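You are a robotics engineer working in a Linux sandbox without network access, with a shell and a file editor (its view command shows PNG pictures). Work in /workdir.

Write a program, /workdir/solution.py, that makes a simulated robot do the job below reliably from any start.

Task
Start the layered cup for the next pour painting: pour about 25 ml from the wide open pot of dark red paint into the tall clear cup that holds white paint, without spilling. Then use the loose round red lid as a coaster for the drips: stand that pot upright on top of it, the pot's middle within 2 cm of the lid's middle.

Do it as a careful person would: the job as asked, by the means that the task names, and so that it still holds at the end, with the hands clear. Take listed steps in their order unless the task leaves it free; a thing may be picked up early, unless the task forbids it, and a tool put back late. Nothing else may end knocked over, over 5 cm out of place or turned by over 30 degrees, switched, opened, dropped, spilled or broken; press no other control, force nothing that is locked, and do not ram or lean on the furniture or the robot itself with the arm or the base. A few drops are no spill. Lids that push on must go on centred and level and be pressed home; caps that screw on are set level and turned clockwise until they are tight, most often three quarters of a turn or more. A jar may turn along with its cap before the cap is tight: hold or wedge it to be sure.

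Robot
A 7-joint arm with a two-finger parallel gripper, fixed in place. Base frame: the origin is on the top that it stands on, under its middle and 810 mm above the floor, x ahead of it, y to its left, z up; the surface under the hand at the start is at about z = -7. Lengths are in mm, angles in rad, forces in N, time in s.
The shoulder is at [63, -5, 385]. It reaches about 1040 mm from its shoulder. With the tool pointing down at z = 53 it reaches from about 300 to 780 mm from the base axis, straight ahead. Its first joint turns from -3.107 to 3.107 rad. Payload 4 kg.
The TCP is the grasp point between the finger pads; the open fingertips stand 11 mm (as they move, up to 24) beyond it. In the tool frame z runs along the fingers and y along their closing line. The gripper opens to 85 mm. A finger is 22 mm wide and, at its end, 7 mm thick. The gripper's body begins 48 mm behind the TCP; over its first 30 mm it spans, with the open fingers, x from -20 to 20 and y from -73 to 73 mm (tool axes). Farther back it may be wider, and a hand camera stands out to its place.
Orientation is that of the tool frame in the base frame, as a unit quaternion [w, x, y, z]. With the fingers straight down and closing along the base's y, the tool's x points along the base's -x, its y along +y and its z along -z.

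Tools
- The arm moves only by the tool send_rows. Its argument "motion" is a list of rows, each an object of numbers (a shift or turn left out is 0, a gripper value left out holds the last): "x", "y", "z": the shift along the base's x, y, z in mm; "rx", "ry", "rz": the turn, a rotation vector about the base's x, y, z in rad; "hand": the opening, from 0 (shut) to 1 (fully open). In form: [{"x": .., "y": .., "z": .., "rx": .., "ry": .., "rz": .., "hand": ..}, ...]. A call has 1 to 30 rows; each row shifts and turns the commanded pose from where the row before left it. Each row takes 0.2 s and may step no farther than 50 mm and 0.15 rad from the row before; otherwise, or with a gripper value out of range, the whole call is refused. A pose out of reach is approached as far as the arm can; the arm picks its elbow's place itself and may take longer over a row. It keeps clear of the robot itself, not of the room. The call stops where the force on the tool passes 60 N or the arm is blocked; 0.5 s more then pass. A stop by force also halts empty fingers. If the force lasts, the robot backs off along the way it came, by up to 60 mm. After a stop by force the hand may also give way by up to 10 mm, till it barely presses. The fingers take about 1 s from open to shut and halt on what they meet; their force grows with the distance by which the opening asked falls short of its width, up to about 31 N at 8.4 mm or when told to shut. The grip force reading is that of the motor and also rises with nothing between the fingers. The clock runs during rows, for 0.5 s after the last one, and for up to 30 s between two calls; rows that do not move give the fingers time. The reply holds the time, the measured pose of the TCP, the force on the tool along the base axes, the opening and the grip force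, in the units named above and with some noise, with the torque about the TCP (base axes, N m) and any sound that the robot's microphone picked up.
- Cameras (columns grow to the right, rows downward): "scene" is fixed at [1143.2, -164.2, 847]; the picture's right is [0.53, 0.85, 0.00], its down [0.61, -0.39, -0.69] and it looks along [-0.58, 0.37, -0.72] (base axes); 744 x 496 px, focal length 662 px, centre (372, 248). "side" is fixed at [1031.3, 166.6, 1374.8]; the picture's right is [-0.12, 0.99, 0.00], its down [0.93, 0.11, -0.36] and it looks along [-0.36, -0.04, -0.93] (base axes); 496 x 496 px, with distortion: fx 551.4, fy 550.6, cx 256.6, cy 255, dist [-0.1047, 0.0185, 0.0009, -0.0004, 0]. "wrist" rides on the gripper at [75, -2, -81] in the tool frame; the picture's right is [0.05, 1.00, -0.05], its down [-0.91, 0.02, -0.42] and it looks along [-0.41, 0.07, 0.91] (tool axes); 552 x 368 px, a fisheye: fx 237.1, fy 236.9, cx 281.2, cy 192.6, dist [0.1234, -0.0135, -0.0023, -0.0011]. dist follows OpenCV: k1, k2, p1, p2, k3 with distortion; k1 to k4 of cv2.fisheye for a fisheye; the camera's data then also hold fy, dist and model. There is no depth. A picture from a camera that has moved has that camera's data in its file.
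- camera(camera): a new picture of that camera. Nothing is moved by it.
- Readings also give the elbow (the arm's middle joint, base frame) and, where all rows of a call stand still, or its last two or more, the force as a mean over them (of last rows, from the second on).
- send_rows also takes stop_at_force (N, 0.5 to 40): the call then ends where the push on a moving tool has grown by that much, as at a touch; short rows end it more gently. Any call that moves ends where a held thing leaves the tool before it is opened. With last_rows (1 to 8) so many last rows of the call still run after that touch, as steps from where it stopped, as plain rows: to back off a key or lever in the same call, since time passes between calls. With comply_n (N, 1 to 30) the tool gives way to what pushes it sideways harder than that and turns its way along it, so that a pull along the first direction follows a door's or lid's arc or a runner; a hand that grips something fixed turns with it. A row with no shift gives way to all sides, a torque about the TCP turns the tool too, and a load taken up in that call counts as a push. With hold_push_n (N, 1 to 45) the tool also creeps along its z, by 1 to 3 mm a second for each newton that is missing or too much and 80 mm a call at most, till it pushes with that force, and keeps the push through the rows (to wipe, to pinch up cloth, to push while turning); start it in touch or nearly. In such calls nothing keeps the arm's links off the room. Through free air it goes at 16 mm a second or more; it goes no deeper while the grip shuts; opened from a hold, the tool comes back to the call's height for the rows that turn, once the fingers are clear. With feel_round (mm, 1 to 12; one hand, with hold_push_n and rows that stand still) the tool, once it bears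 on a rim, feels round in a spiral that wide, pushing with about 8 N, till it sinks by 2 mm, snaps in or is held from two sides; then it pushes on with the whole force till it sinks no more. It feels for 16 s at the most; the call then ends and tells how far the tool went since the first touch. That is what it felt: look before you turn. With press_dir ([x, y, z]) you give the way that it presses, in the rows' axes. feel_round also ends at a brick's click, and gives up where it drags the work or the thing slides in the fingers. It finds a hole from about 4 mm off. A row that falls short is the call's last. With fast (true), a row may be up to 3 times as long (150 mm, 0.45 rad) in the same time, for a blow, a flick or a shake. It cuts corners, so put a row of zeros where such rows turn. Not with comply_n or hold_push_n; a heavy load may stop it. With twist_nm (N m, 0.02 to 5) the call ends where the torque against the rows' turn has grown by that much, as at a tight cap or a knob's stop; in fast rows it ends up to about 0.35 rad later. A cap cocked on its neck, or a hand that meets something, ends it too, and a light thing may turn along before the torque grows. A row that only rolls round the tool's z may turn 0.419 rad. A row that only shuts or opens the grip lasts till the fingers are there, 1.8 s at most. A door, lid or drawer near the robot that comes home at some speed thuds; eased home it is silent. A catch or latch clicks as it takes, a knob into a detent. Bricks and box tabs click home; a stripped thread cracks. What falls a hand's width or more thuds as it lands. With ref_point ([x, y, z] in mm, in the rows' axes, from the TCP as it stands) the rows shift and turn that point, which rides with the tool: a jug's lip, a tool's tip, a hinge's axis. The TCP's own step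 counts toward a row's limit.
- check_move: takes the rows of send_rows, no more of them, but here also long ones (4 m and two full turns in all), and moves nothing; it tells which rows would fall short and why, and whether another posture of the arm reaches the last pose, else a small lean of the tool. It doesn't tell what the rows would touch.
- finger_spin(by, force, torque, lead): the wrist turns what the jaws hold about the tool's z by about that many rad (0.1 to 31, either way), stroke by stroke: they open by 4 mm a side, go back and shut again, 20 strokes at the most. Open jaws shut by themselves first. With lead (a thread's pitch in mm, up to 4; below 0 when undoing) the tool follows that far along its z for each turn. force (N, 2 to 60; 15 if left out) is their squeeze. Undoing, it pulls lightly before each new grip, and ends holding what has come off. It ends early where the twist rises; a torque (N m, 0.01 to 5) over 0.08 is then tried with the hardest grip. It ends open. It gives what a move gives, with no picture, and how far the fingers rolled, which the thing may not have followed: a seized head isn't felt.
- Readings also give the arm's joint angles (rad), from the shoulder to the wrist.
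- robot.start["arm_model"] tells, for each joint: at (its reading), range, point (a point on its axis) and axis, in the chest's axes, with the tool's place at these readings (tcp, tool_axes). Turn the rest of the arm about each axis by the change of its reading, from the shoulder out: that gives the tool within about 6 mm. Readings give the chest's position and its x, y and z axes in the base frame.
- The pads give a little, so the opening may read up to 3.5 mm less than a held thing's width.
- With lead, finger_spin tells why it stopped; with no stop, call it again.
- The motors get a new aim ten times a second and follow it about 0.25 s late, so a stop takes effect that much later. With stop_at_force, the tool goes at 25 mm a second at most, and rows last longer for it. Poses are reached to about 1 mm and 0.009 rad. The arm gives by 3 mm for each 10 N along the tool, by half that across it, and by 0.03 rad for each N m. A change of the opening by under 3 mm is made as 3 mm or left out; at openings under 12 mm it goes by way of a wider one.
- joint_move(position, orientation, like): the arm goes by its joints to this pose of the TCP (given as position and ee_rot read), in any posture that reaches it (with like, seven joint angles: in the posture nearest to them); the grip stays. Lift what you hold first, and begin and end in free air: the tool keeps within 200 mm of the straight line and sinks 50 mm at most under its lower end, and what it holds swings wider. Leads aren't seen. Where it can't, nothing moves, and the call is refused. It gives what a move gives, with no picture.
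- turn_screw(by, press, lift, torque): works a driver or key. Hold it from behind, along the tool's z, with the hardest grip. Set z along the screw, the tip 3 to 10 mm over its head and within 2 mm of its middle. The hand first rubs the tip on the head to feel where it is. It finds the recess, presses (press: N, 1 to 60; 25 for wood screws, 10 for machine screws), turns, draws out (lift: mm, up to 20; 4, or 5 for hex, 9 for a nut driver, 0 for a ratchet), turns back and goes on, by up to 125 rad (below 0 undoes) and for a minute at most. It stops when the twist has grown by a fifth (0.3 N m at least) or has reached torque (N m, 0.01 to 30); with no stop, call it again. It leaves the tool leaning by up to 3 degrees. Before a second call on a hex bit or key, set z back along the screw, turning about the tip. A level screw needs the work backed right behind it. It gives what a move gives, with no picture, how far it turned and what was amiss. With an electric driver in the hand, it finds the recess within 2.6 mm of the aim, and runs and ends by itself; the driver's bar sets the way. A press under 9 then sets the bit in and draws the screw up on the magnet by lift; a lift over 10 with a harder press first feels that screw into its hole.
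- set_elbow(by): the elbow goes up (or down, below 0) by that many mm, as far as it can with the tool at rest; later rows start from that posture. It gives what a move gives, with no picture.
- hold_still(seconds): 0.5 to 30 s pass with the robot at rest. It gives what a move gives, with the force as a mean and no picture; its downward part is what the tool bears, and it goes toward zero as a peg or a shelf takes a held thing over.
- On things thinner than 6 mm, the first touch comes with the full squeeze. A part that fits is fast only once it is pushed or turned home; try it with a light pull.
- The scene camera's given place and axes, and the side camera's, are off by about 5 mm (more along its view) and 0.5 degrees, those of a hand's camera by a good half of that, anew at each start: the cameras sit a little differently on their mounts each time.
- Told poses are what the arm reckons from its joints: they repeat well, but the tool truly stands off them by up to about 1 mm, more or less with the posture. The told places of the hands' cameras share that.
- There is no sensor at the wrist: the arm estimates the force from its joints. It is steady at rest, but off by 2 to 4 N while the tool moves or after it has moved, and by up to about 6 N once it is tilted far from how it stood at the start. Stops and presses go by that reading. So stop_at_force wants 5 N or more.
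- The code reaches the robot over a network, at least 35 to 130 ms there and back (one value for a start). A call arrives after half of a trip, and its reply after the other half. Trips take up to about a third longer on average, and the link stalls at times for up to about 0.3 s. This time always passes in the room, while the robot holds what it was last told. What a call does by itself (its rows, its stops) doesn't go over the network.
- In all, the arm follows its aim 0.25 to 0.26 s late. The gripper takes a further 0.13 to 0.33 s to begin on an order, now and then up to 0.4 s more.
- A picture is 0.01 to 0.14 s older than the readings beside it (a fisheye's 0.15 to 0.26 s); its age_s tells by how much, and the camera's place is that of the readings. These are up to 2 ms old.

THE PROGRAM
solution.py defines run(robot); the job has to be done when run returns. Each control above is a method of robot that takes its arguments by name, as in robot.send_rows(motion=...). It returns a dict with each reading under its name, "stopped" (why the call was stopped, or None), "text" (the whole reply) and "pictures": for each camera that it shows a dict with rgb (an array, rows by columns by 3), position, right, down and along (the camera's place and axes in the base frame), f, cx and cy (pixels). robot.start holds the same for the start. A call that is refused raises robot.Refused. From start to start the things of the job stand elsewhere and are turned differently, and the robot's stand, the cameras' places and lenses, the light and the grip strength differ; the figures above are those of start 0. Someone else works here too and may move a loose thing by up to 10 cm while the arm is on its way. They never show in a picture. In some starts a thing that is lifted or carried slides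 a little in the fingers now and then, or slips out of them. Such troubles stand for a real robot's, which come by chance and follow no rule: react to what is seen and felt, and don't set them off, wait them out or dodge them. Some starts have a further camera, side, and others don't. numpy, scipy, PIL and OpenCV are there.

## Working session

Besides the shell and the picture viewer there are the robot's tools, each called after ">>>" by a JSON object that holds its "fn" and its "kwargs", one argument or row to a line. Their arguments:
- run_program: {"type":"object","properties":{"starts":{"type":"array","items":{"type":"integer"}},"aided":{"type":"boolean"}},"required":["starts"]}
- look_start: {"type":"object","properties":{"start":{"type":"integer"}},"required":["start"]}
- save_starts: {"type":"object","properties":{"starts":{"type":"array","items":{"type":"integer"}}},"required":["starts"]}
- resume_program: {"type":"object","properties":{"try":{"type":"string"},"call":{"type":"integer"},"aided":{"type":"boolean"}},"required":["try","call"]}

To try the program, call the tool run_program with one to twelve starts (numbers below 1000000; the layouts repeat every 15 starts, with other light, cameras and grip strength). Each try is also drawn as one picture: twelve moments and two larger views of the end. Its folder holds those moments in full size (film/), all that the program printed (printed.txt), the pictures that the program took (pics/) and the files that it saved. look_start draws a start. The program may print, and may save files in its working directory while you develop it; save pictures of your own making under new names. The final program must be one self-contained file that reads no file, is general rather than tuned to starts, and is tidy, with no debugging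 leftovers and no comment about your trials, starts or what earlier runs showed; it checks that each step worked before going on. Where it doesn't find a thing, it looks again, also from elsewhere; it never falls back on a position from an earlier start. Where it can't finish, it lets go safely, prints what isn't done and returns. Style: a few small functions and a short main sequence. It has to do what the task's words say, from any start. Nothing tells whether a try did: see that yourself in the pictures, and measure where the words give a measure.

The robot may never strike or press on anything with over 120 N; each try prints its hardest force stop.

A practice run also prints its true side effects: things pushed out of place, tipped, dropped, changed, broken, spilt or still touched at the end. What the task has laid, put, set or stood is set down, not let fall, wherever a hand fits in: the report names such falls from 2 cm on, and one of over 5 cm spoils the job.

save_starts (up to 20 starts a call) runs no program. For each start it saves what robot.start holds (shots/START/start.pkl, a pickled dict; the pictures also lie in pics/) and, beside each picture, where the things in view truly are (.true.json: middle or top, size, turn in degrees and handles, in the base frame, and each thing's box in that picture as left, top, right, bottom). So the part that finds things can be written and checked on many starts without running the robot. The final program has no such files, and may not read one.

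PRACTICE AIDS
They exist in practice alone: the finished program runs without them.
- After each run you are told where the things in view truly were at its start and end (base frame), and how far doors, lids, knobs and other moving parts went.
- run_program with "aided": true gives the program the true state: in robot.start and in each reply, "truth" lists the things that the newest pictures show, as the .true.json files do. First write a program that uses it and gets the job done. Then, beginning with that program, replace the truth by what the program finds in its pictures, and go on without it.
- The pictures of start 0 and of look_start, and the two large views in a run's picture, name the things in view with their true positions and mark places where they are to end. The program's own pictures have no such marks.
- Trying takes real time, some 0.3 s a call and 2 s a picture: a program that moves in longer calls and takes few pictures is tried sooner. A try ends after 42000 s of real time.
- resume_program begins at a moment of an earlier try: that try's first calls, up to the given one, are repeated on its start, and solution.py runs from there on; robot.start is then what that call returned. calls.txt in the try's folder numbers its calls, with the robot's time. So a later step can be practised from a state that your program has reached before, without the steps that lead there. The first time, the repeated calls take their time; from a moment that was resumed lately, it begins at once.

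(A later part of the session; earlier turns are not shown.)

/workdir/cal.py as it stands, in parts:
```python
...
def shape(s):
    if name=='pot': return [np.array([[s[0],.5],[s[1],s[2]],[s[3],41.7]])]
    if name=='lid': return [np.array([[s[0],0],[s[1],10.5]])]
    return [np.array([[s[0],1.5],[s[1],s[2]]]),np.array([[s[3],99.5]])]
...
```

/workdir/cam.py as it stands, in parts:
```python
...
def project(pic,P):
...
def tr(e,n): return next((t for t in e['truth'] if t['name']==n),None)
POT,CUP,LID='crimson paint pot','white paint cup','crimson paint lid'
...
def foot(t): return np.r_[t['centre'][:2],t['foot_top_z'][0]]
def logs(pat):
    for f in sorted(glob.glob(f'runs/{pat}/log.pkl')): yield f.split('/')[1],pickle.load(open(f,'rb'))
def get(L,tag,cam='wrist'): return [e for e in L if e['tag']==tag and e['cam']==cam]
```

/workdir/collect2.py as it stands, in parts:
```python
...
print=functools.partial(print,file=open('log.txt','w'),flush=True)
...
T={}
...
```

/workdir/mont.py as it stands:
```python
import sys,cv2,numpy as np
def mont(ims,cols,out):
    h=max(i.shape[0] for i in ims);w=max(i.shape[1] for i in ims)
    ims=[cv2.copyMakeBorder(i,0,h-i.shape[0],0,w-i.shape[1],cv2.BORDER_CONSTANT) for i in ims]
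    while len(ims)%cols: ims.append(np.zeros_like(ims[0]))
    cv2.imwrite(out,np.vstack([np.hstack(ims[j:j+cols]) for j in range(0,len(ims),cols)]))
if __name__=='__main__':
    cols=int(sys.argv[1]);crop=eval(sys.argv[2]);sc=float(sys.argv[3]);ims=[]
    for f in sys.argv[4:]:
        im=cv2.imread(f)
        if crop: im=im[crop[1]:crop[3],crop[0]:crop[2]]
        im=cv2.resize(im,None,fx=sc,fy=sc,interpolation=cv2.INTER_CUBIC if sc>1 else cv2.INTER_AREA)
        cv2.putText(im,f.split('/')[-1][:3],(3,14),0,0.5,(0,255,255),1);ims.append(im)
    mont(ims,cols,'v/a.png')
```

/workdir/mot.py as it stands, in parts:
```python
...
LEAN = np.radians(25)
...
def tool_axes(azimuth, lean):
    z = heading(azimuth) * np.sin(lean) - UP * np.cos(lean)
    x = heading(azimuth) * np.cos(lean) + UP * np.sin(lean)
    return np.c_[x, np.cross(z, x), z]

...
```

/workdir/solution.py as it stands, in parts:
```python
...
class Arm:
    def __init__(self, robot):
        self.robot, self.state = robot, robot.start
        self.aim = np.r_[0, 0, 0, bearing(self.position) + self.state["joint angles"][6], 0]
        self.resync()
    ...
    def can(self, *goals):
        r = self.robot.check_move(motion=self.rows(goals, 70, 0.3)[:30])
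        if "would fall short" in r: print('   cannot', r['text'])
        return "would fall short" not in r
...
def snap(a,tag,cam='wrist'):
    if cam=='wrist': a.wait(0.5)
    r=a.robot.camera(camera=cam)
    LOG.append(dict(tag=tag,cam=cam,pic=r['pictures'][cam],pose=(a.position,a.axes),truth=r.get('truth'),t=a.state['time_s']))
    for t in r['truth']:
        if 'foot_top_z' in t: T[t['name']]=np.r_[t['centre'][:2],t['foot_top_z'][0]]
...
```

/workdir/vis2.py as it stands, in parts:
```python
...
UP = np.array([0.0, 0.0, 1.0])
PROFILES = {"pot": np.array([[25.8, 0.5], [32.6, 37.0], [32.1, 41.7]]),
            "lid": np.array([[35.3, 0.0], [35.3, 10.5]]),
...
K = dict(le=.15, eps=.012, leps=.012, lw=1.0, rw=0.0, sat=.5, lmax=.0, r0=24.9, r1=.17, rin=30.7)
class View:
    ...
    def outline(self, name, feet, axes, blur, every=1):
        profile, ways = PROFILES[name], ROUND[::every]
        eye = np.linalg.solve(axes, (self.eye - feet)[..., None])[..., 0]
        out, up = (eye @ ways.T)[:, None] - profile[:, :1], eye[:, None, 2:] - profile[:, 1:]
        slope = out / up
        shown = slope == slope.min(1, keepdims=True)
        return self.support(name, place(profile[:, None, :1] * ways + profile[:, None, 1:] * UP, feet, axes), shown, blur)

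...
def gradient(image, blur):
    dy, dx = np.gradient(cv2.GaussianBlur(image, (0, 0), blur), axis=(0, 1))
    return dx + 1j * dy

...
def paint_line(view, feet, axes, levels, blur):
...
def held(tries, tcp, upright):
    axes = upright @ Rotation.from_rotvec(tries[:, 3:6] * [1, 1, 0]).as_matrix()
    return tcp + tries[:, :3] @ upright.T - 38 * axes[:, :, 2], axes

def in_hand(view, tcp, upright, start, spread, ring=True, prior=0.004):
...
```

```bash
cd /workdir && cat > t23.py <<'E'
from cam import *;from vis2 import *;import sys,time,vis2
from multiprocessing import Pool
cv2.setNumThreads(1)
D=[d for d in pickle.load(open('lev.pkl','rb')) if d[1]=='over0'];V=[View(d[2]) for d in D]
def job(pr):
    PROFILES['pot']=np.array(pr,float);o=[]
    for v,(r,tag,pic,f,U) in zip(V,D):
        p,s,s0=in_hand(v,f,U,[0,0,38,0,0,27],[2,2,2,.03,.07,2],False,0.0005)
        p2,s2,_=in_hand(v,f,U,[0,0,38,0,0,27],[2,2,2,1e-4,1e-4,2],False,0.0)
        o.append([*np.degrees(p[3:5]),s*100,s2*100])
    return pr,np.mean(o,0),np.std(o,0)[:2]
if __name__=='__main__':
    for x in Pool(2).imap(job,[[[25.8,.5],[r,z],[32.1,41.7]] for z in (32,35,37,39) for r in (32.,32.4,32.8,33.2)]+[[[r,.5],[32.1,41.7]] for r in (26,28,30)]): print(*x)
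E
OMP_NUM_THREADS=1 python t23.py; python - <<'E'
from cam import *;from vis2 import *;from mont import mont
ims=[]
for r,L in logs('01[01]_start[0346]'):
    for e in get(L,'look_lid')+get(L,'look_cup'):
        t=tr(e,POT)
        if not t: continue
        c=np.array(t['centre']);d=e['pic']['position']-c;u,v=project(e['pic'],c).astype(int)
        if d[2]/np.linalg.norm(d)<.9 and 40<v<328 and 40<u<510: ims.append(cv2.resize(e['pic']['rgb'][v-40:v+40,u-40:u+40,::-1],None,fx=4,fy=4,interpolation=cv2.INTER_CUBIC))
mont(ims[:10],5,'v/a.png')
E
```

```text
[[25.8, 0.5], [32.0, 32], [32.1, 41.7]] [ 0.22  1.92 82.47 81.8 ] [0.61 0.63]
[[25.8, 0.5], [32.4, 32], [32.1, 41.7]] [ 0.25  1.56 82.37 82.  ] [0.67 0.95]
[[25.8, 0.5], [32.8, 32], [32.1, 41.7]] [ 0.31  0.14 81.94 81.67] [0.68 1.4 ]
[[25.8, 0.5], [33.2, 32], [32.1, 41.7]] [ 0.47 -2.04 81.48 80.86] [1.05 1.22]
[[25.8, 0.5], [32.0, 35], [32.1, 41.7]] [ 0.21  2.1  82.45 81.64] [0.62 0.54]
[[25.8, 0.5], [32.4, 35], [32.1, 41.7]] [ 0.2   1.24 82.48 82.13] [0.72 0.76]
[[25.8, 0.5], [32.8, 35], [32.1, 41.7]] [ 0.28 -0.1  82.28 82.1 ] [0.82 0.78]
[[25.8, 0.5], [33.2, 35], [32.1, 41.7]] [ 0.37 -1.46 82.11 81.59] [0.98 0.66]
[[25.8, 0.5], [32.0, 37], [32.1, 41.7]] [ 0.19  2.19 82.42 81.41] [0.63 0.52]
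[[25.8, 0.5], [32.4, 37], [32.1, 41.7]] [ 0.23  1.39 82.53 82.13] [0.74 0.81]
[[25.8, 0.5], [32.8, 37], [32.1, 41.7]] [ 0.35  0.07 82.44 82.26] [0.82 0.76]
[[25.8, 0.5], [33.2, 37], [32.1, 41.7]] [ 0.31 -0.99 82.2  81.86] [0.92 0.69]
[[25.8, 0.5], [32.0, 39], [32.1, 41.7]] [ 0.19  2.33 82.38 81.12] [0.65 0.68]
[[25.8, 0.5], [32.4, 39], [32.1, 41.7]] [ 0.26  1.42 82.53 82.08] [0.78 0.8 ]
[[25.8, 0.5], [32.8, 39], [32.1, 41.7]] [ 0.27  0.55 82.31 82.06] [0.72 0.83]
[[25.8, 0.5], [33.2, 39], [32.1, 41.7]] [ 0.3   0.69 82.03 81.78] [0.71 0.96]
[[26, 0.5], [32.1, 41.7]] [ 0.19  2.38 82.37 80.89] [0.66 0.76]
[[28, 0.5], [32.1, 41.7]] [ 0.19  2.38 82.37 81.04] [0.65 0.76]
[[30, 0.5], [32.1, 41.7]] [ 0.19  2.36 82.37 80.93] [0.65 0.75]
```

View /workdir/v/a.png

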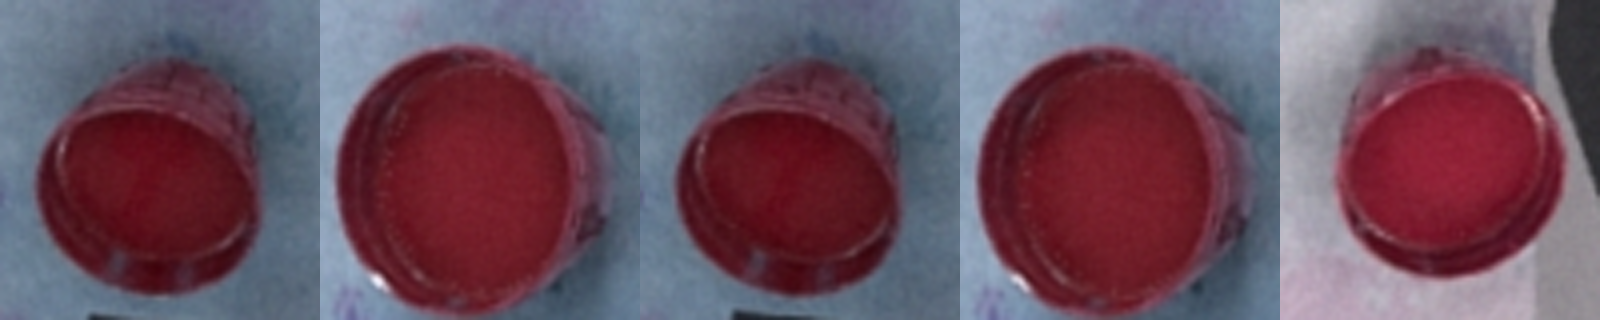

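```bash
cd /workdir && sed -i 's/\[32.6, 37.0\], \[32.1, 41.7\]/[32.7, 37.0], [32.0, 41.7]/' vis2.py && cat > t21.py <<'E'
from cam import *;from vis2 import *;import sys,time,vis2
from mot import tool_axes,LEAN
from multiprocessing import Pool
cv2.setNumThreads(1)
K.update(eval(sys.argv[2]) if len(sys.argv)>2 else {})
def job(a):
    r,L=a;ref=None;out=[];last=None
    for j,e in enumerate(L):
        if e['cam']!='wrist' or e['tag'][:3] not in('gri','lif','cup','til','lid') or e['tag']==last: continue
        last=e['tag']
        t=tr(e,POT);tcp,R=e['pose'];U=R@tool_axes(0,LEAN).T;v=View(e['pic']);t0=time.time()
        sc=lambda p:v.outline('pot',*held(p[None],tcp,U),1)[0]
        if ref is None: p,s,s0=in_hand(v,tcp,U,[0,0,11,0,0,27],[4,3,4,1e-4,1e-4,2],False);gain=0
        else:
            q,s,s0=in_hand(v,tcp,U,p,[3,1.5,3,.03,.07,3],False,.002)
            if sc(q)<.65:
                q,s,s0=in_hand(v,tcp,U,p-[0,0,10,0,0,0],[6,2,12,.03,.1,3],False,.001)
                q,s,s0=in_hand(v,tcp,U,q,[3,1.5,3,.03,.07,3],False,.002)
            gain=sc(q)-sc(p)
            if gain>K.get('th',.04): p=q
        f,ax=held(p[None],tcp,U);f=f[0];ax=ax[0]
        err=np.r_[U.T@(f+21*ax[:,2]-t['centre']),np.degrees(np.arccos(ax[2,2]))-t['tilt']]
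        if ref is None: ref=np.r_[err[:3],0]
        lv=np.arange(10,34,.1);ring=U[2,2]>.95
        z=lv[paint_line(v,np.tile(f,(len(lv),1)),np.tile(ax,(len(lv),1,1)),lv,1).argmax()]
        out.append((e['tag'],ring,err-ref,z,gain,sc(p),time.time()-t0))
    return r,out
if __name__=='__main__':
  A=[]
  for r,out in Pool(2).imap(job,logs(sys.argv[1])):
    A+=out
    if len(sys.argv)<4: print(r[2:4]+r[9:],abs(np.array([o[2][:3] for o in out])).max().round(1),round(min(o[5] for o in out),2),*[f"{o[0][0]+o[0][-2:]}:{o[2][3]:+.0f}g{o[4]*100:.0f}"+(f"/{o[3]:.1f}" if o[1] else '') for o in out[1:]])
  print(sys.argv[2:3],[np.percentile([abs(o[2][3]) for o in A if o[1]==k],[50,80,95,100]) for k in (True,False)],np.mean([o[6] for o in A]).round(2))
E
OMP_NUM_THREADS=1 python t21.py '01*'
```

```text
0_0 0.9 0.76 led:+0g1/27.1 cp0:+0g2/28.0
0_12 1.9 0.66 led:+0g1/27.7 cp0:+0g2/27.6 t25:-0g3 t43:+3g6 c43:+3g6/22.1 t47:+3g5 c47:+3g2/19.6 t51:+3g3 c51:+3g11/16.9 l10:+3g4/16.6 l15:+3g2/17.9
0_14 0.8 0.66 led:+0g3/28.2 cp0:+0g1/28.0 t25:-0g3 t43:-0g3 c43:+0g1/20.4 t47:+0g2 c47:+0g2/18.2 t51:-0g2 c51:+3g9/15.0 l10:+4g1/15.7 l15:+3g4/15.5
0_16 1.4 0.69 led:+0g1/28.4 cp0:+0g5/28.7 t25:-0g6 t43:+0g2 c43:+1g4/21.5 t47:+0g3 c47:+1g1/18.3 t51:-0g2 c51:-0g1/18.4 l10:-2g12/18.8 l15:-2g1/19.0
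0_3 0.0 0.82
0_4 1.0 0.65 led:+0g2/28.5 cp0:+3g11/28.2 t25:+1g4 t43:+1g1 c43:+1g14/20.7 t47:+1g1 c47:+1g3/19.6 t51:+1g2 c51:+2g4/14.7 l10:+3g40/13.3 l15:+2g2/14.9
1_0 1.9 0.58 led:+0g1/28.4 cp0:-1g15/26.9 t25:-2g3 t40:-1g13 c40:-0g1/23.7 t44:-1g48 c44:+1g2/21.2 t49:-2g3 c49:+1g2/18.1 l10:-0g16/16.2 l15:+1g7/16.1
1_10 3.2 0.69 led:+4g54/27.8 cp0:+3g2/27.7 t25:-4g34 t40:-4g1 c40:+3g2/22.4 t44:-6g5 c44:+8g9/18.9 t49:-8g1 c49:+8g10/17.8 l10:+9g32/18.3 l15:+9g3/18.7
1_11 1.7 0.66 led:+1g5/28.0 cp0:+1g4/28.0 t25:+1g3 t40:+1g3 c40:+1g2/23.2 t44:+5g7 c44:+1g11/19.4 t49:+6g5 c49:+0g14/17.3 l10:+4g5/17.3 l15:+4g3/17.2
1_13 27.1 0.5 led:+0g-6/28.6 cp0:-1g-2/28.4 t25:-0g0 t40:+0g1 c40:-1g3/22.3 t44:-0g-10 c44:-1g1/20.2 t49:+0g3 c49:+0g2/16.2 l10:+2g9/17.2 l15:+16g11/33.6
1_16 35.0 0.65 led:-3g41/33.9 cp0:-4g7/33.9 t25:-0g55 t40:+0g11 c40:+0g1/29.2 t44:+0g2 c44:+7g36/22.0 t49:+5g26 c49:+4g5/22.5 l10:+5g9/26.1
1_2 1.4 0.62 led:+0g1/28.3 cp0:-1g10/28.6 t25:-1g1 t40:+2g6 c40:-1g6/22.0 t44:-1g3 c44:-0g3/21.8 t49:-2g2 c49:-0g6/16.9 l10:+2g10/17.0 l15:+2g2/15.3
1_3 2.8 0.61 led:+1g8/27.7 cp0:-1g6/27.2 t25:+5g3 t40:+0g5 c40:-0g4/25.5 t44:+6g21 c44:-8g29/26.9 t49:+8g3 c49:-8g1/25.7 l10:-6g5/25.2 l15:-6g1/25.2
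1_5 1.7 0.62 led:-1g0/28.2 cp0:-1g3/28.1 t25:+1g4 t40:+3g5 c40:+0g8/22.0 t44:+3g8 c44:+1g2/20.4 t49:+3g4 c49:+1g2/15.7 l10:+1g5/15.7 l15:+1g4/14.5
1_6 1.2 0.62 led:+0g31/28.6 cp0:+0g1/29.0 t25:-0g1 t40:-2g12 c40:+0g1/22.7 t44:-2g1 c44:+0g1/19.3 t49:-2g1 c49:+0g2/17.5 l10:-2g53/15.3 l15:+0g4/14.1
2_19 1.1 0.61 led:+0g2/28.1 cp0:+0g1/27.6 t25:+0g1 t48:-0g3 t20:+0g4 tt0:+0g1/17.8 c48:+0g2/18.1 l10:+0g1/18.6 l15:+0g2/19.2
2_9 1.9 0.56 led:+2g5/27.6 cp0:-0g38/29.0 t25:+3g31 t48:+3g1 t20:+1g33 tt0:+1g3/16.3 c48:+1g11/14.9 l10:+2g9/13.5 l15:+2g1/13.7
[] [array([ 0.8 ,  2.95,  7.53, 15.7 ]), array([1.3 , 3.09, 5.57, 8.16])] 0.06
```

```bash
cd /workdir && cat > t24.py <<'E'
from cam import *;from vis import *;import sys
for r,L in logs(sys.argv[1]):
  for cam in ('wrist','scene'):
    es=get(L,'cup0',cam)
    if not es or not tr(es[0],CUP): continue
    m=lambda c:(c[:3],np.eye(3),[np.array([[31.0,1.5],[30.9+.1*c[3],c[3]]]),CUP_RIM])
    p,q=fit([es[0]['pic']],'cup',m,[*foot(tr(es[0],CUP)),56],np.array([20,20,10,5.]),reaches=(14,8,4,2.5,2.5));out=[]
    for j,e in enumerate(L):
        if e['cam']!=cam or e['tag'][:3] not in(('cup',) if cam=='wrist' or r[2]!='2' else('cup','til')) or e['tag']=='cup0': continue
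        c,q=fit([e['pic']],'cup',m,p+[0,0,0,3],np.array([20,20,.3,10] if cam=='wrist' else [.1,.1,.1,10]))
        out.append(f"{e['tag'][-2:]}:{(c[3]-p[3])*4.23:.1f}")
    print(r[2:],cam,p[3].round(1),*out)
E
python t24.py '01*'
```

```text
0_start0 wrist 56.0
0_start0 scene 54.8
0_start12 wrist 55.5 43:7.6 47:8.5 51:8.2
0_start12 scene 56.6 43:8.1 47:8.5 51:8.9
0_start14 wrist 55.8 43:15.0 47:16.1 51:15.8
0_start14 scene 54.5 43:15.7 47:15.5 51:15.7
0_start16 wrist 55.9 43:16.4 47:16.5 51:16.4
0_start16 scene 54.6 43:20.0 47:20.5 51:19.2
0_start4 wrist 55.9 43:9.8 47:10.2 51:9.7
0_start4 scene 56.0 43:12.4 47:12.6 51:12.3
1_start0 wrist 55.9 40:9.5 44:16.1 49:23.7
1_start0 scene 54.9 40:10.4 44:16.0 49:21.7
1_start10 wrist 56.3 40:51.6 44:33.2 49:15.2
1_start10 scene 56.2 40:-3.8 44:7.4 49:15.0
1_start11 wrist 56.1 40:9.8 44:17.1 49:24.3
1_start11 scene 56.4 40:10.4 44:17.5 49:24.4
1_start13 wrist 56.4 40:11.6 44:17.5 49:25.4
1_start13 scene 56.0 40:12.2 44:18.1 49:25.2
1_start16 wrist 56.0 40:24.8 44:-5.5 49:5.1
1_start16 scene 54.8 40:-8.9 44:-12.1 49:-15.8
1_start2 wrist 55.9 40:12.3 44:17.9 49:26.5
1_start2 scene 55.8 40:9.0 44:11.7 49:13.8
1_start3 wrist 55.3 40:0.7 44:1.2 49:1.1
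1_start3 scene 56.0 40:-2.8 44:-2.3 49:-2.0
1_start5 wrist 56.1 40:6.7 44:7.7 49:8.4
1_start5 scene 55.6 40:7.6 44:8.2 49:8.5
1_start6 wrist 56.2 40:12.3 44:19.4 49:27.3
1_start6 scene 55.2 40:11.9 44:17.1 49:23.7
2_start19 wrist 56.4 48:19.6 48:19.8 48:19.5 48:19.6
2_start19 scene 55.8 48:10.6 48:12.7 48:16.1 48:17.9 48:18.1 48:18.0 48:18.1 48:18.1 48:18.0 48:18.1 20:18.0 20:18.2 20:18.0 20:18.0 20:18.0 t0:18.1 t0:18.2 t0:18.2 t0:18.1 t0:18.2 48:18.5 48:18.4 48:18.4 48:18.5
2_start9 wrist 55.9 48:27.1 48:27.0 48:27.1 48:27.1
2_start9 scene 55.3 48:16.1 48:19.5 48:20.0 48:22.7 48:22.9 48:23.4 48:22.7 48:23.0 48:23.0 48:22.8 20:23.1 20:22.8 20:22.9 20:22.5 20:22.6 t0:22.7 t0:23.3 t0:23.8 t0:23.8 t0:23.9 48:24.2 48:25.0 48:24.7 48:24.5
```

```bash
cd /workdir && cat > t25.py <<'E'
from cam import *
from mont import mont
import sys
ims=[]
for pat in sys.argv[1:]:
  for name,L in logs(pat):
    c=[tr(x,CUP) for x in L if tr(x,CUP)][0];seen=set()
    for cam in ('scene','wrist'):
      for e in L:
        if e['tag'][:3]=='cup' and e['cam']==cam and (e['tag'],cam) not in seen:
            seen.add((e['tag'],cam))
            im=e['pic']['rgb'][...,::-1].copy();h=48 if cam=='scene' else 64
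            u,v=project(e['pic'],foot(c)+[0,0,55]).astype(int)
            im=cv2.copyMakeBorder(im,100,100,100,100,0)[v+100-h:v+100+h,u+100-h:u+100+h]
            im=cv2.resize(im,(230,230),interpolation=cv2.INTER_CUBIC)
            cv2.putText(im,f"{name[2:]} {e['tag']}",(3,14),0,0.5,(0,255,255),1);ims.append(im)
mont(ims,8,'v/a.png')
E
python t25.py 010_start12 010_start16 011_start5 011_start13
```

```text
(no output)
```

View /workdir/v/a.png

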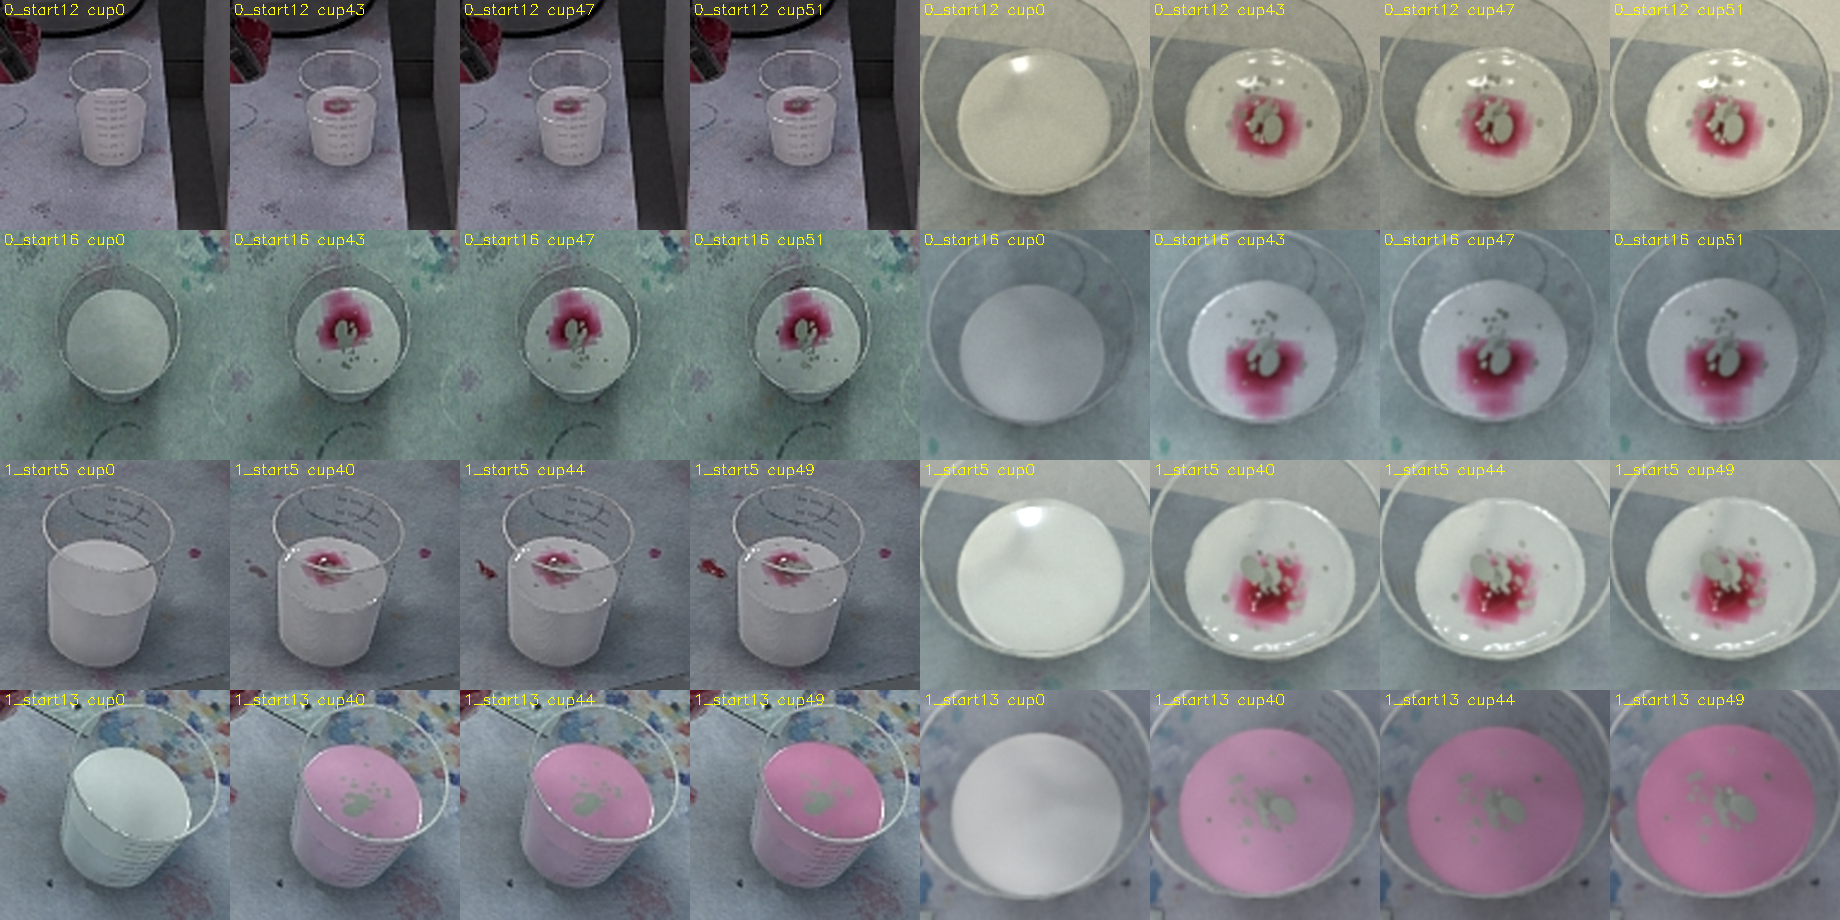

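```bash
cd /workdir
cat > main.py <<'E'
"""Pour about 25 ml of red paint into the cup of white paint, then stand the pot on its lid.

Things are found by matching their round outlines in the pictures. The hand camera also tells
how the pot sits in the fingers and how much paint is in it. Units: mm, rad, ml, s.
"""
import cv2
import numpy as np
from scipy import ndimage
from scipy.spatial.transform import Rotation

UP = np.array([0.0, 0.0, 1.0])

# The things, as rings of (radius, height above the foot). Of the clear cup, its paint is matched.
PROFILES = {"pot": np.array([[25.8, 0.5], [32.7, 37.0], [32.0, 41.7]]),
            "lid": np.array([[35.0, 0.0], [35.0, 10.5]]),
            "cup": np.array([[31.0, 1.5], [36.5, 56.0]])}
POT_COLLAR, POT_HEIGHT, POT_MOUTH = 38.0, 42.0, 31.0
CUP_HEIGHT, CUP_MOUTH, LID_HEIGHT = 100.0, 42.0, 10.5
TABLE = -6.0                      # rough height of the table, where a search begins

AMOUNT, SHORTFALL = 25.0, 4.0     # a pour that falls shorter than this is topped up
WALL_FILM = 2.5                   # paint that stays on the pot's walls
# The tilt of the pot, and the depth of paint that is left once the flow has died down.
TILTS, DEPTHS_LEFT = np.radians([66, 48, 30]), [8.0, 17.6, 28.0]

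SHOULDER, HAND_LENGTH = np.array([60.0, 0.0, 385.0]), 310.0
GRIP_HEIGHT, TRAVEL_HEIGHT = 27.0, 225.0
# The tool's axes with the pot upright: the fingers lean, so that the hand camera looks into it.
GRIP = Rotation.from_euler("xy", [180, -25], degrees=True).as_matrix()
HAND = np.array([[x, y, z] for xs, ys, zs in [((-12, 12), (-52, 52), (15, -15)),
                                              ((-20, 20), (-73, -36, 0, 36, 73), (-35, -60, -80)),
                                              ((-65, -40), (-25, 0, 25), (-68, -95, -120)),
                                              ((55, 80, 105), (-22, 0, 22), (-65, -100))]
                 for x in xs for y in ys for z in zs]) @ GRIP.T
# A hold is the pot's pose in the hand: the middle of its collar from the TCP, its roll and pitch.
FRESH_HOLD = np.array([1.0, 0.0, POT_COLLAR - GRIP_HEIGHT, 0.0, 0.0])


class Setback(Exception):
    """A step did not work out and has to be begun again."""


def check(condition, complaint):
    if not condition:
        raise Setback(complaint)


# ---------------------------------------------------------------- geometry

def heading(angle):
    return np.stack([np.cos(angle), np.sin(angle), np.zeros_like(angle)], -1)


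def bearing(point):
    return np.arctan2(point[1] - SHOULDER[1], point[0] - SHOULDER[0])


def apart(a, b):
    """Level distance."""
    return np.linalg.norm(a[..., :2] - b[..., :2], axis=-1)


def frame(azimuth, tip):
    return Rotation.from_euler("yz", [tip, azimuth]).as_matrix()


def put(points, feet, axes):
    """Curves of a body, placed once for each foot and set of axes."""
    return feet[:, None, None] + points @ axes.transpose(0, 2, 1)[:, None]


def pot_poses(holds, tcp, hand):
    """Feet and axes of the pot for these holds, with the hand's frame at tcp."""
    axes = hand @ Rotation.from_euler("xy", holds[:, 3:]).as_matrix()
    return tcp + holds[:, :3] @ hand.T - POT_COLLAR * axes[:, :, 2], axes


def hand_pose(hold, place, azimuth, tilt=0.0, point=(0, 0, 0)):
    """The pose (x, y, z, azimuth, tip) that brings a point of the tilted pot to a place."""
    feet, axes = pot_poses(hold[None], 0, frame(azimuth, tilt - hold[4]))
    return np.r_[place - feet[0] - axes[0] @ point, azimuth, tilt - hold[4]]


def pour_pose(hold, cup, azimuth, tilt, back=0.0):
    """The pot's lip over the cup. It tips away from the hand for a near cup, else toward it."""
    way = 1 if apart(cup, SHOULDER) < 560 else -1
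    height = CUP_HEIGHT + 28 + POT_HEIGHT * np.cos(tilt)
    lip = cup + (8 * way - back) * heading(azimuth) + height * UP
    return hand_pose(hold, lip, azimuth, way * tilt, (way * POT_MOUTH, 0, POT_HEIGHT))


def awkwardness(pose, cup):
    """How near a pose is to folding or stretching the arm, or to brushing the cup."""
    hand = frame(*pose[3:])
    span = np.linalg.norm(pose[:3] - HAND_LENGTH * hand @ GRIP[:, 2] - SHOULDER)
    gap = np.inf
    if cup is not None:
        points = pose[:3] + HAND @ hand.T
        gap = np.maximum(apart(points, cup) - CUP_MOUTH, points[:, 2] - cup[2] - CUP_HEIGHT).min()
    if gap < 4 or not 280 < span < 732:
        return np.inf
    return max(0, 30 - gap) / 6 + max(0, 380 - span) / 50


def inner_radius(height):
    return np.minimum(24.9 + 0.17 * height, 30.7)


def volume(depth):
    return np.pi * (inner_radius(np.linspace(0, depth, 50)) ** 2).mean() * depth / 1000


# ---------------------------------------------------------------- vision

def sample(image, pixels):
    """The image's values at pixels that are given as column + 1j * row."""
    grid = pixels.astype(np.complex64).view(np.float32).reshape(len(pixels), -1, 2)
    return cv2.remap(image, grid, None, cv2.INTER_LINEAR).reshape(*pixels.shape, -1)


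class View:
    """One picture, which scores poses of the things by how well they fit its edges."""

    def __init__(self, picture):
        self.camera, self.edge_maps = picture, {}
        self.eye = np.array(picture["position"], float)
        self.axes = np.array([picture[key] for key in ("right", "down", "along")], float).T
        white = 1.25 * np.percentile(picture["rgb"][::4, ::4], 70, axis=(0, 1)) + 1
        self.rgb = (picture["rgb"] / white).astype(np.float32)

    def project(self, points):
        camera, terms = self.camera, self.camera.get("dist")
        x, y, z = ((points - self.eye).reshape(-1, 3) @ self.axes).T.astype(np.float32)
        off_axis = np.hypot(x, y) + 1e-6
        radius = np.arctan2(off_axis, z)
        if camera.get("model") != "fisheye":
            radius = np.tan(np.minimum(radius, 0.9))
            terms = [] if terms is None else [terms[0], terms[1], terms[4]]
        scale = radius * np.polyval(np.float32([*terms[::-1], 1]), radius ** 2) / off_axis
        column = camera["cx"] - 0.5 + camera["f"] * scale * x
        row = camera["cy"] - 0.5 + camera.get("fy", camera["f"]) * scale * y
        return (column + 1j * row).reshape(points.shape[:-1])

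    def edges(self, name, blur):
        """Vectors out of what is bright (the cup) or red, about 1 long on the crest of an edge."""
        if (name, blur) not in self.edge_maps:
            shade = self.rgb[..., 0] - (0 if name == "cup" else self.rgb[..., 1])
            slope = np.dstack(np.gradient(cv2.GaussianBlur(shade, (0, 0), blur))[::-1])
            steep = np.linalg.norm(slope, axis=-1)
            crest = ndimage.maximum_filter(steep, 2 * round(2 * blur) + 1)
            self.edge_maps[name, blur] = -slope / ((steep + crest) / 2 + 0.012 / blur)[..., None]
        return self.edge_maps[name, blur]

    def outline(self, name, feet, axes=np.eye(3)[None], blur=1.0, count=48):
        """For each pose, the share of the thing's outline that lies on an edge."""
        radii, heights = PROFILES[name].T[:, :, None]
        ways = heading(np.arange(count) * 2 * np.pi / count)
        eye = (np.linalg.inv(axes) @ (self.eye - feet)[..., None])[..., 0]
        inward = ((eye @ ways.T)[:, None] - radii) / (eye[:, None, 2:] - heights)
        pixels = self.project(put(radii[..., None] * ways + heights[..., None] * UP, feet, axes))
        normals = 1j * (np.roll(pixels, -1, -1) - np.roll(pixels, 1, -1))
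        edges = sample(self.edges(name, blur), pixels)
        fit = (edges[..., 0] * normals.real + edges[..., 1] * normals.imag) / (abs(normals) + 1e-6)
        outermost = np.take_along_axis(fit, inward.argmin(1)[:, None], 1)
        return np.maximum(outermost, 0).mean((1, 2))

    def paint_depth(self, feet, axes):
        """Where the smooth paint meets the far wall of the pot, as a depth at the pot's axis."""
        depths, ways = np.arange(8, 36, 0.1), heading(np.radians(np.arange(76, 285, 4)))
        rise = ways @ axes[0, 2] / axes[0, 2, 2]
        line = depths[:, None]
        for _ in range(3):
            line = depths[:, None] - inner_radius(line) * rise
        heights = line[:, None] + np.array([[0.5], [-0.5], [-5.5], [-6.5]])
        points = inner_radius(heights)[..., None] * ways + heights[..., None] * UP
        image = np.log(cv2.GaussianBlur(self.rgb, (0, 0), 0.6) + 0.12)
        colours = sample(image, self.project(put(points, feet, axes)))
        steps = ((colours[:, ::2] - colours[:, 1::2]) ** 2).sum(-1)
        on_line, below = (steps / (steps + 0.15 ** 2)).mean(-1).T
        return depths[np.argmax(on_line - 0.5 * below)]


def search(score, start, spread):
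    """The parameters that score best, by sampling ever closer on ever sharper edges."""
    random, mean, cov = np.random.default_rng(0), np.array(start, float), np.diag(np.square(spread))
    for blur in [3] * 3 + [2] * 3 + [1] * 8:
        tries = random.multivariate_normal(mean, cov, 320)
        merit = score(tries, blur) - 0.002 * (((tries - start) / spread) ** 2).sum(1)
        best = tries[np.argsort(merit)[-40:]]
        mean, cov = best.mean(0), 0.2 * cov + 0.8 * (best - mean).T @ (best - mean) / len(best)
    return mean, score(mean[None], 1)[0]


def likely_places(views, name, middle=SHOULDER, within=1000):
    """Places on the table where the thing may stand, the likeliest first."""
    steps = np.arange(-within, within, 4.0)
    grid = np.dstack(np.meshgrid(middle[0] + steps, middle[1] + steps, [TABLE]))
    usable = (abs(apart(grid, SHOULDER) - 580) < 420) & (grid[..., 0] > -150)
    total, sharp, looks = np.zeros((3, *usable.shape))
    for view in views:
        seen = usable & (sample(np.ones_like(view.rgb), view.project(grid + 20 * UP))[..., 0] > 0)
        scores = np.zeros(usable.shape)
        for first in range(0, seen.sum(), 8000):
            cells = tuple(np.argwhere(seen)[first:first + 8000].T)
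            scores[cells] = view.outline(name, grid[cells], blur=1.2, count=24)
        total += ndimage.maximum_filter(scores, 11) * seen
        sharp, looks = sharp + scores, looks + seen
    merit = (total + 0.2 * sharp + 0.25) / (1.2 * looks + 0.5) * (looks > 0)
    peaks = (merit == ndimage.maximum_filter(merit, 19)) & (merit > 0.4)
    return list(grid[peaks][np.argsort(-merit[peaks])])


def identify(views, name, guess):
    """The thing's foot, if two close views show it near the guess in its true size, else None."""
    def score(tries, blur):
        axes = tries[:, 3, None, None] * np.eye(3)
        return np.mean([view.outline(name, tries[:, :3], axes, blur) for view in views], 0)

    for place in likely_places(views, name, guess, 130)[:3]:
        found, fit = search(score, [*place, 1], [5, 5, 10, 0.04])
        if fit > 0.55 and abs(found[3] - 1) < 0.06 and abs(found[2] - TABLE) < 22:
            return found[:3]
    return None


def fit_hold(view, tcp, hand, hold):
    """How the pot sits in the hand now, given how it sat, and how well that fits the picture."""
    def score(tries, blur):
        return view.outline("pot", *pot_poses(tries, tcp, hand), blur)

    shifted, fit = search(score, hold, [2, 1.5, 2, 1e-5, 1e-5])
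    turned, better = search(score, hold, [3, 1.5, 3, 0.03, 0.07])
    if fit > max(0.55, better - 0.06) and np.linalg.norm((shifted - hold)[:3]) < 2:
        return hold, fit
    if better < 0.62:
        rough, _ = search(score, hold - [0, 0, 10, 0, 0], [6, 2, 12, 0.02, 0.04])
        sunk, best = search(score, rough, [3, 1.5, 3, 0.03, 0.07])
        if best > better + 0.1:
            return sunk, best
    return turned, better


# ---------------------------------------------------------------- motion

class Arm:
    """Moves the hand through poses of (x, y, z, azimuth, tip)."""

    def __init__(self, robot):
        self.robot, self.state = robot, robot.start
        if self.state["joint angles"][1] < 0:
            self.face_forward()
        self.aim = np.r_[self.position, bearing(self.position) + self.state["joint angles"][6], 0]
        self.aim_here()

    @property
    def position(self):
        return np.array(self.state["position"], float)

    @property
    def hand(self):
        return Rotation.from_quat(np.roll(self.state["ee_rot"], -1)).as_matrix() @ GRIP.T

    def face_forward(self):
        """Leave a posture in which the arm reaches back over its shoulder."""
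        azimuth = bearing(self.position)
        down = Rotation.from_euler("xz", [np.pi, azimuth]).as_quat()
        try:
            self.state = self.robot.joint_move(position=self.position.tolist(),
                                               orientation=np.roll(down, 1).tolist(),
                                               like=[azimuth, 0.4, 0, 1.5, 0, 1.3, 0])
        except self.robot.Refused:
            pass

    def aim_here(self):
        forward, left, up = self.hand.T
        azimuth = np.unwrap([self.aim[3], np.arctan2(-left[0], left[1])])[1]
        self.aim = np.r_[self.position, azimuth, np.arctan2(-forward[2], up[2])]
        self.aim_hand = self.hand

    def rows(self, poses, step, turn):
        """Rows through the poses that start and end gently."""
        way = np.array([self.aim, *poses])
        legs = np.diff(way, axis=0)
        lengths = np.maximum(np.linalg.norm(legs[:, :3], axis=1) / step,
                             np.linalg.norm(legs[:, 3:], axis=1) / turn)
        knots = np.r_[0, np.cumsum(lengths + 1e-6)]
        ramp = np.arange(1, np.ceil(knots[-1]) + 3)
        speeds = np.minimum(np.minimum(ramp, ramp[::-1]), 3)
        rows, place, hand = [], self.aim[:3], self.aim_hand
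        for along in np.cumsum(speeds) / speeds.sum() * knots[-1]:
            pose = np.array([np.interp(along, knots, column) for column in way.T])
            spin = Rotation.from_matrix(frame(*pose[3:]) @ hand.T).as_rotvec()
            change = np.r_[pose[:3] - place, spin].tolist()
            rows.append(dict(zip(("x", "y", "z", "rx", "ry", "rz"), change)))
            place, hand = pose[:3], frame(*pose[3:])
        return rows

    def reaches(self, *poses):
        return "would fall short" not in self.robot.check_move(motion=self.rows(poses, 80, 0.3)[:30])

    def try_move(self, *poses, step=24.0, turn=0.11, **options):
        """Go through the poses; False if the hand was stopped or fell short."""
        rows = self.rows(poses, step, turn)
        for first in range(0, len(rows), 30):
            part = rows[first:first + 30]
            goal = self.position + [sum(row[axis] for row in part) for axis in "xyz"]
            self.state = self.robot.send_rows(motion=part, **options)
            if self.state["stopped"] or np.linalg.norm(self.position - goal) > 8:
                self.aim_here()
                return False
        self.aim, self.aim_hand = poses[-1], frame(*poses[-1][3:])
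        return True

    def move(self, *poses, **options):
        arrived = self.try_move(*poses, **options)
        check(arrived, self.state["stopped"] or "the arm fell short")

    def grip(self, width):
        self.state = self.robot.send_rows(motion=[{"hand": width / 85}, {}])

    def wait(self, seconds):
        self.state = self.robot.hold_still(seconds=seconds)

    def look(self, camera="wrist"):
        return View(self.robot.camera(camera=camera)["pictures"][camera])

    def look_from(self, pose, **options):
        self.move(pose, **options)
        self.wait(0.5)
        return self.look()


# ---------------------------------------------------------------- the job

class Job:
    def __init__(self, robot):
        self.arm, self.cameras = Arm(robot), list(robot.start["pictures"])
        self.start_bearing = bearing(self.arm.position)
        views = [View(robot.start["pictures"][name]) for name in self.cameras if name != "wrist"]
        self.leads = {name: likely_places(views, name)[:3] for name in PROFILES}
        self.places = {}                            # where each thing was last seen standing
        self.holding, self.hold = False, FRESH_HOLD
        self.full_depths, self.extra_tilt, self.tipped = [], 0.0, False

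    def plan(self, place, poses_for):
        """The handiest azimuth for which the arm can go through poses_for(azimuth)."""
        options = []
        for swing in np.radians(np.arange(-150, 151, 15)):
            azimuth = bearing(place) + swing
            worst = max(awkwardness(pose, self.places.get("cup")) for pose in poses_for(azimuth))
            options.append((worst + abs(swing) + 0.2 * abs(azimuth - self.arm.aim[3]), azimuth))
        for cost, azimuth in sorted(options):
            if np.isfinite(cost) and self.arm.reaches(*poses_for(azimuth)):
                return azimuth
        return None

    def lookout(self, place, azimuth, side=0.0):
        """A pose at travelling height from which the place is seen past the pot."""
        x, y, _ = place + frame(azimuth, 0) @ [-110, side, 0]
        return np.array([x, y, TRAVEL_HEIGHT, azimuth, -self.hold[4]])

    def guesses(self, name):
        """Where it was thought to be, then what new pictures show, with the arm moved aside."""
        yield from self.leads[name]
        for turn in (None, 0.0, -0.5, 0.5):
            if turn is not None:
                azimuth = self.start_bearing + turn
                pose = self.lookout(SHOULDER + 600 * heading(azimuth), azimuth) + [0, 0, 90, 0, 0]
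                if self.arm.reaches(pose):
                    self.arm.move(pose)
                    self.arm.wait(0.5)
            cameras = [camera for camera in self.cameras if (camera == "wrist") == bool(turn)]
            yield from likely_places([self.arm.look(camera) for camera in cameras], name)[:2]

    def find(self, name):
        """Visit the likely places until the hand camera makes the thing out."""
        for guess in self.guesses(name):
            def lookouts(azimuth):
                return [self.lookout(guess, azimuth, side) for side in (-45, 45)]

            azimuth = self.plan(guess, lookouts)
            if azimuth is None:
                continue
            views = [self.arm.look_from(pose) for pose in lookouts(azimuth)]
            self.watch_hold(views[-1])
            place = identify(views, name, guess)
            if place is not None:
                self.places[name], self.leads[name] = place, [place]
                return place
        raise Setback(f"the {name} was not found")

    def confirm(self, name, view, least=0.5):
        """Make sure that the thing is still in its place, and refine that place."""
        place, fit = search(lambda feet, blur: view.outline(name, feet, blur=blur),
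                            self.places[name], [4, 4, 3])
        check(fit > least, f"the {name} is not where it was")
        self.places[name] = place
        return place

    def watch_hold(self, view):
        """Follow the held pot in the fingers; True if it has slid."""
        if not self.holding:
            return False
        hold, fit = fit_hold(view, self.arm.position, self.arm.hand, self.hold)
        check(fit > 0.35 and self.arm.state["opening"] > 57.5, "the pot is not well in the hand")
        slid, self.hold = hold is not self.hold, hold
        return slid

    def held_well(self):
        return self.holding and (abs(self.hold - FRESH_HOLD) < [9, 9, 12, 0.14, 0.14]).all()

    def paint_depth(self, view):
        return view.paint_depth(*pot_poses(self.hold[None], self.arm.position, self.arm.hand))

    def pick_up(self):
        arm, pot = self.arm, self.find("pot")

        def over(azimuth, height):
            return hand_pose(FRESH_HOLD, self.places["pot"] + height * UP, azimuth)

        azimuth = self.plan(pot, lambda azimuth: [over(azimuth, 130), over(azimuth, 0)])
        check(azimuth is not None, "the pot is out of reach")
        for height in (130, 50):
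            self.confirm("pot", arm.look_from(over(azimuth, height)))
        arm.move(over(azimuth, 35), over(azimuth, 0), step=5, stop_at_force=12)
        arm.grip(55)
        check(58 < arm.state["opening"] < 68, "the fingers missed the pot")
        gripped = arm.look()
        collar = self.confirm("pot", gripped) + POT_COLLAR * UP
        self.holding, self.hold = True, np.r_[arm.hand.T @ (collar - arm.position), 0, 0]
        depth = self.paint_depth(gripped)
        for height in (35, 130):
            lifted = arm.look_from(hand_pose(self.hold, self.places["pot"] + height * UP, azimuth), step=15)
            self.watch_hold(lifted)
            check(self.held_well(), "the pot slid in the fingers")
            if not self.tipped:
                self.full_depths += [depth, self.paint_depth(lifted)]
        self.rise()

    def set_down(self, place, azimuth):
        """Lower the pot until it bears on the place, and let go."""
        self.arm.move(hand_pose(self.hold, place + 20 * UP, azimuth), step=15)
        bottom = hand_pose(self.hold, place - 14 * UP, azimuth)
        for force in (6, 9):
            self.arm.try_move(bottom, step=2, stop_at_force=force)
            if self.arm.position[2] - bottom[2] < 22:
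                break
        self.arm.grip(85)
        self.holding, self.hold = False, FRESH_HOLD
        self.places["pot"], self.leads["pot"] = place, [place]
        self.rise()

    def put_back(self):
        place = self.places["pot"]

        def way_down(azimuth):
            return [hand_pose(self.hold, place + height * UP, azimuth) for height in (190, 0)]

        azimuth = self.plan(place, way_down)
        check(azimuth is not None, "the pot's place is out of reach")
        if apart(self.arm.position, place) > 25:
            self.arm.move(way_down(azimuth)[0])
        self.set_down(place, self.arm.aim[3])

    def rise(self):
        x, y, _, azimuth, tip = self.arm.aim
        self.arm.move(np.array([x, y, TRAVEL_HEIGHT, azimuth, tip]))

    def survey(self):
        for name in ("lid", "cup"):
            self.find(name)

    def poured(self, view):
        return volume(np.median(self.full_depths)) - volume(self.paint_depth(view)) - WALL_FILM

    def pouring_tilt(self):
        left = volume(np.median(self.full_depths)) - AMOUNT - WALL_FILM
        return np.interp(left, [volume(depth) for depth in DEPTHS_LEFT], TILTS) + self.extra_tilt

    def pour(self):
        if not self.holding:
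            self.pick_up()
        arm, cup = self.arm, self.find("cup")

        def at(azimuth, tilt, back=0.0):
            foot = np.r_[self.places["cup"][:2], self.places["pot"][2]]
            return pour_pose(self.hold, foot, azimuth, tilt, back)

        rest = np.interp(apart(cup, SHOULDER), [780, 930], [0, 0.4])
        azimuth = self.plan(cup, lambda azimuth: [at(azimuth, 0, 110), at(azimuth, rest), at(azimuth, 1.0)])
        check(azimuth is not None, "the cup is out of reach")
        view = arm.look_from(at(azimuth, 0, 110))
        self.confirm("cup", view)
        self.watch_hold(view)
        for _ in range(5):
            view = arm.look_from(at(azimuth, rest), step=18)
            self.watch_hold(view)
            missing = AMOUNT - self.poured(view) if self.tipped else AMOUNT
            if missing < SHORTFALL:
                break
        
E
echo
```

```text
(no output)
```

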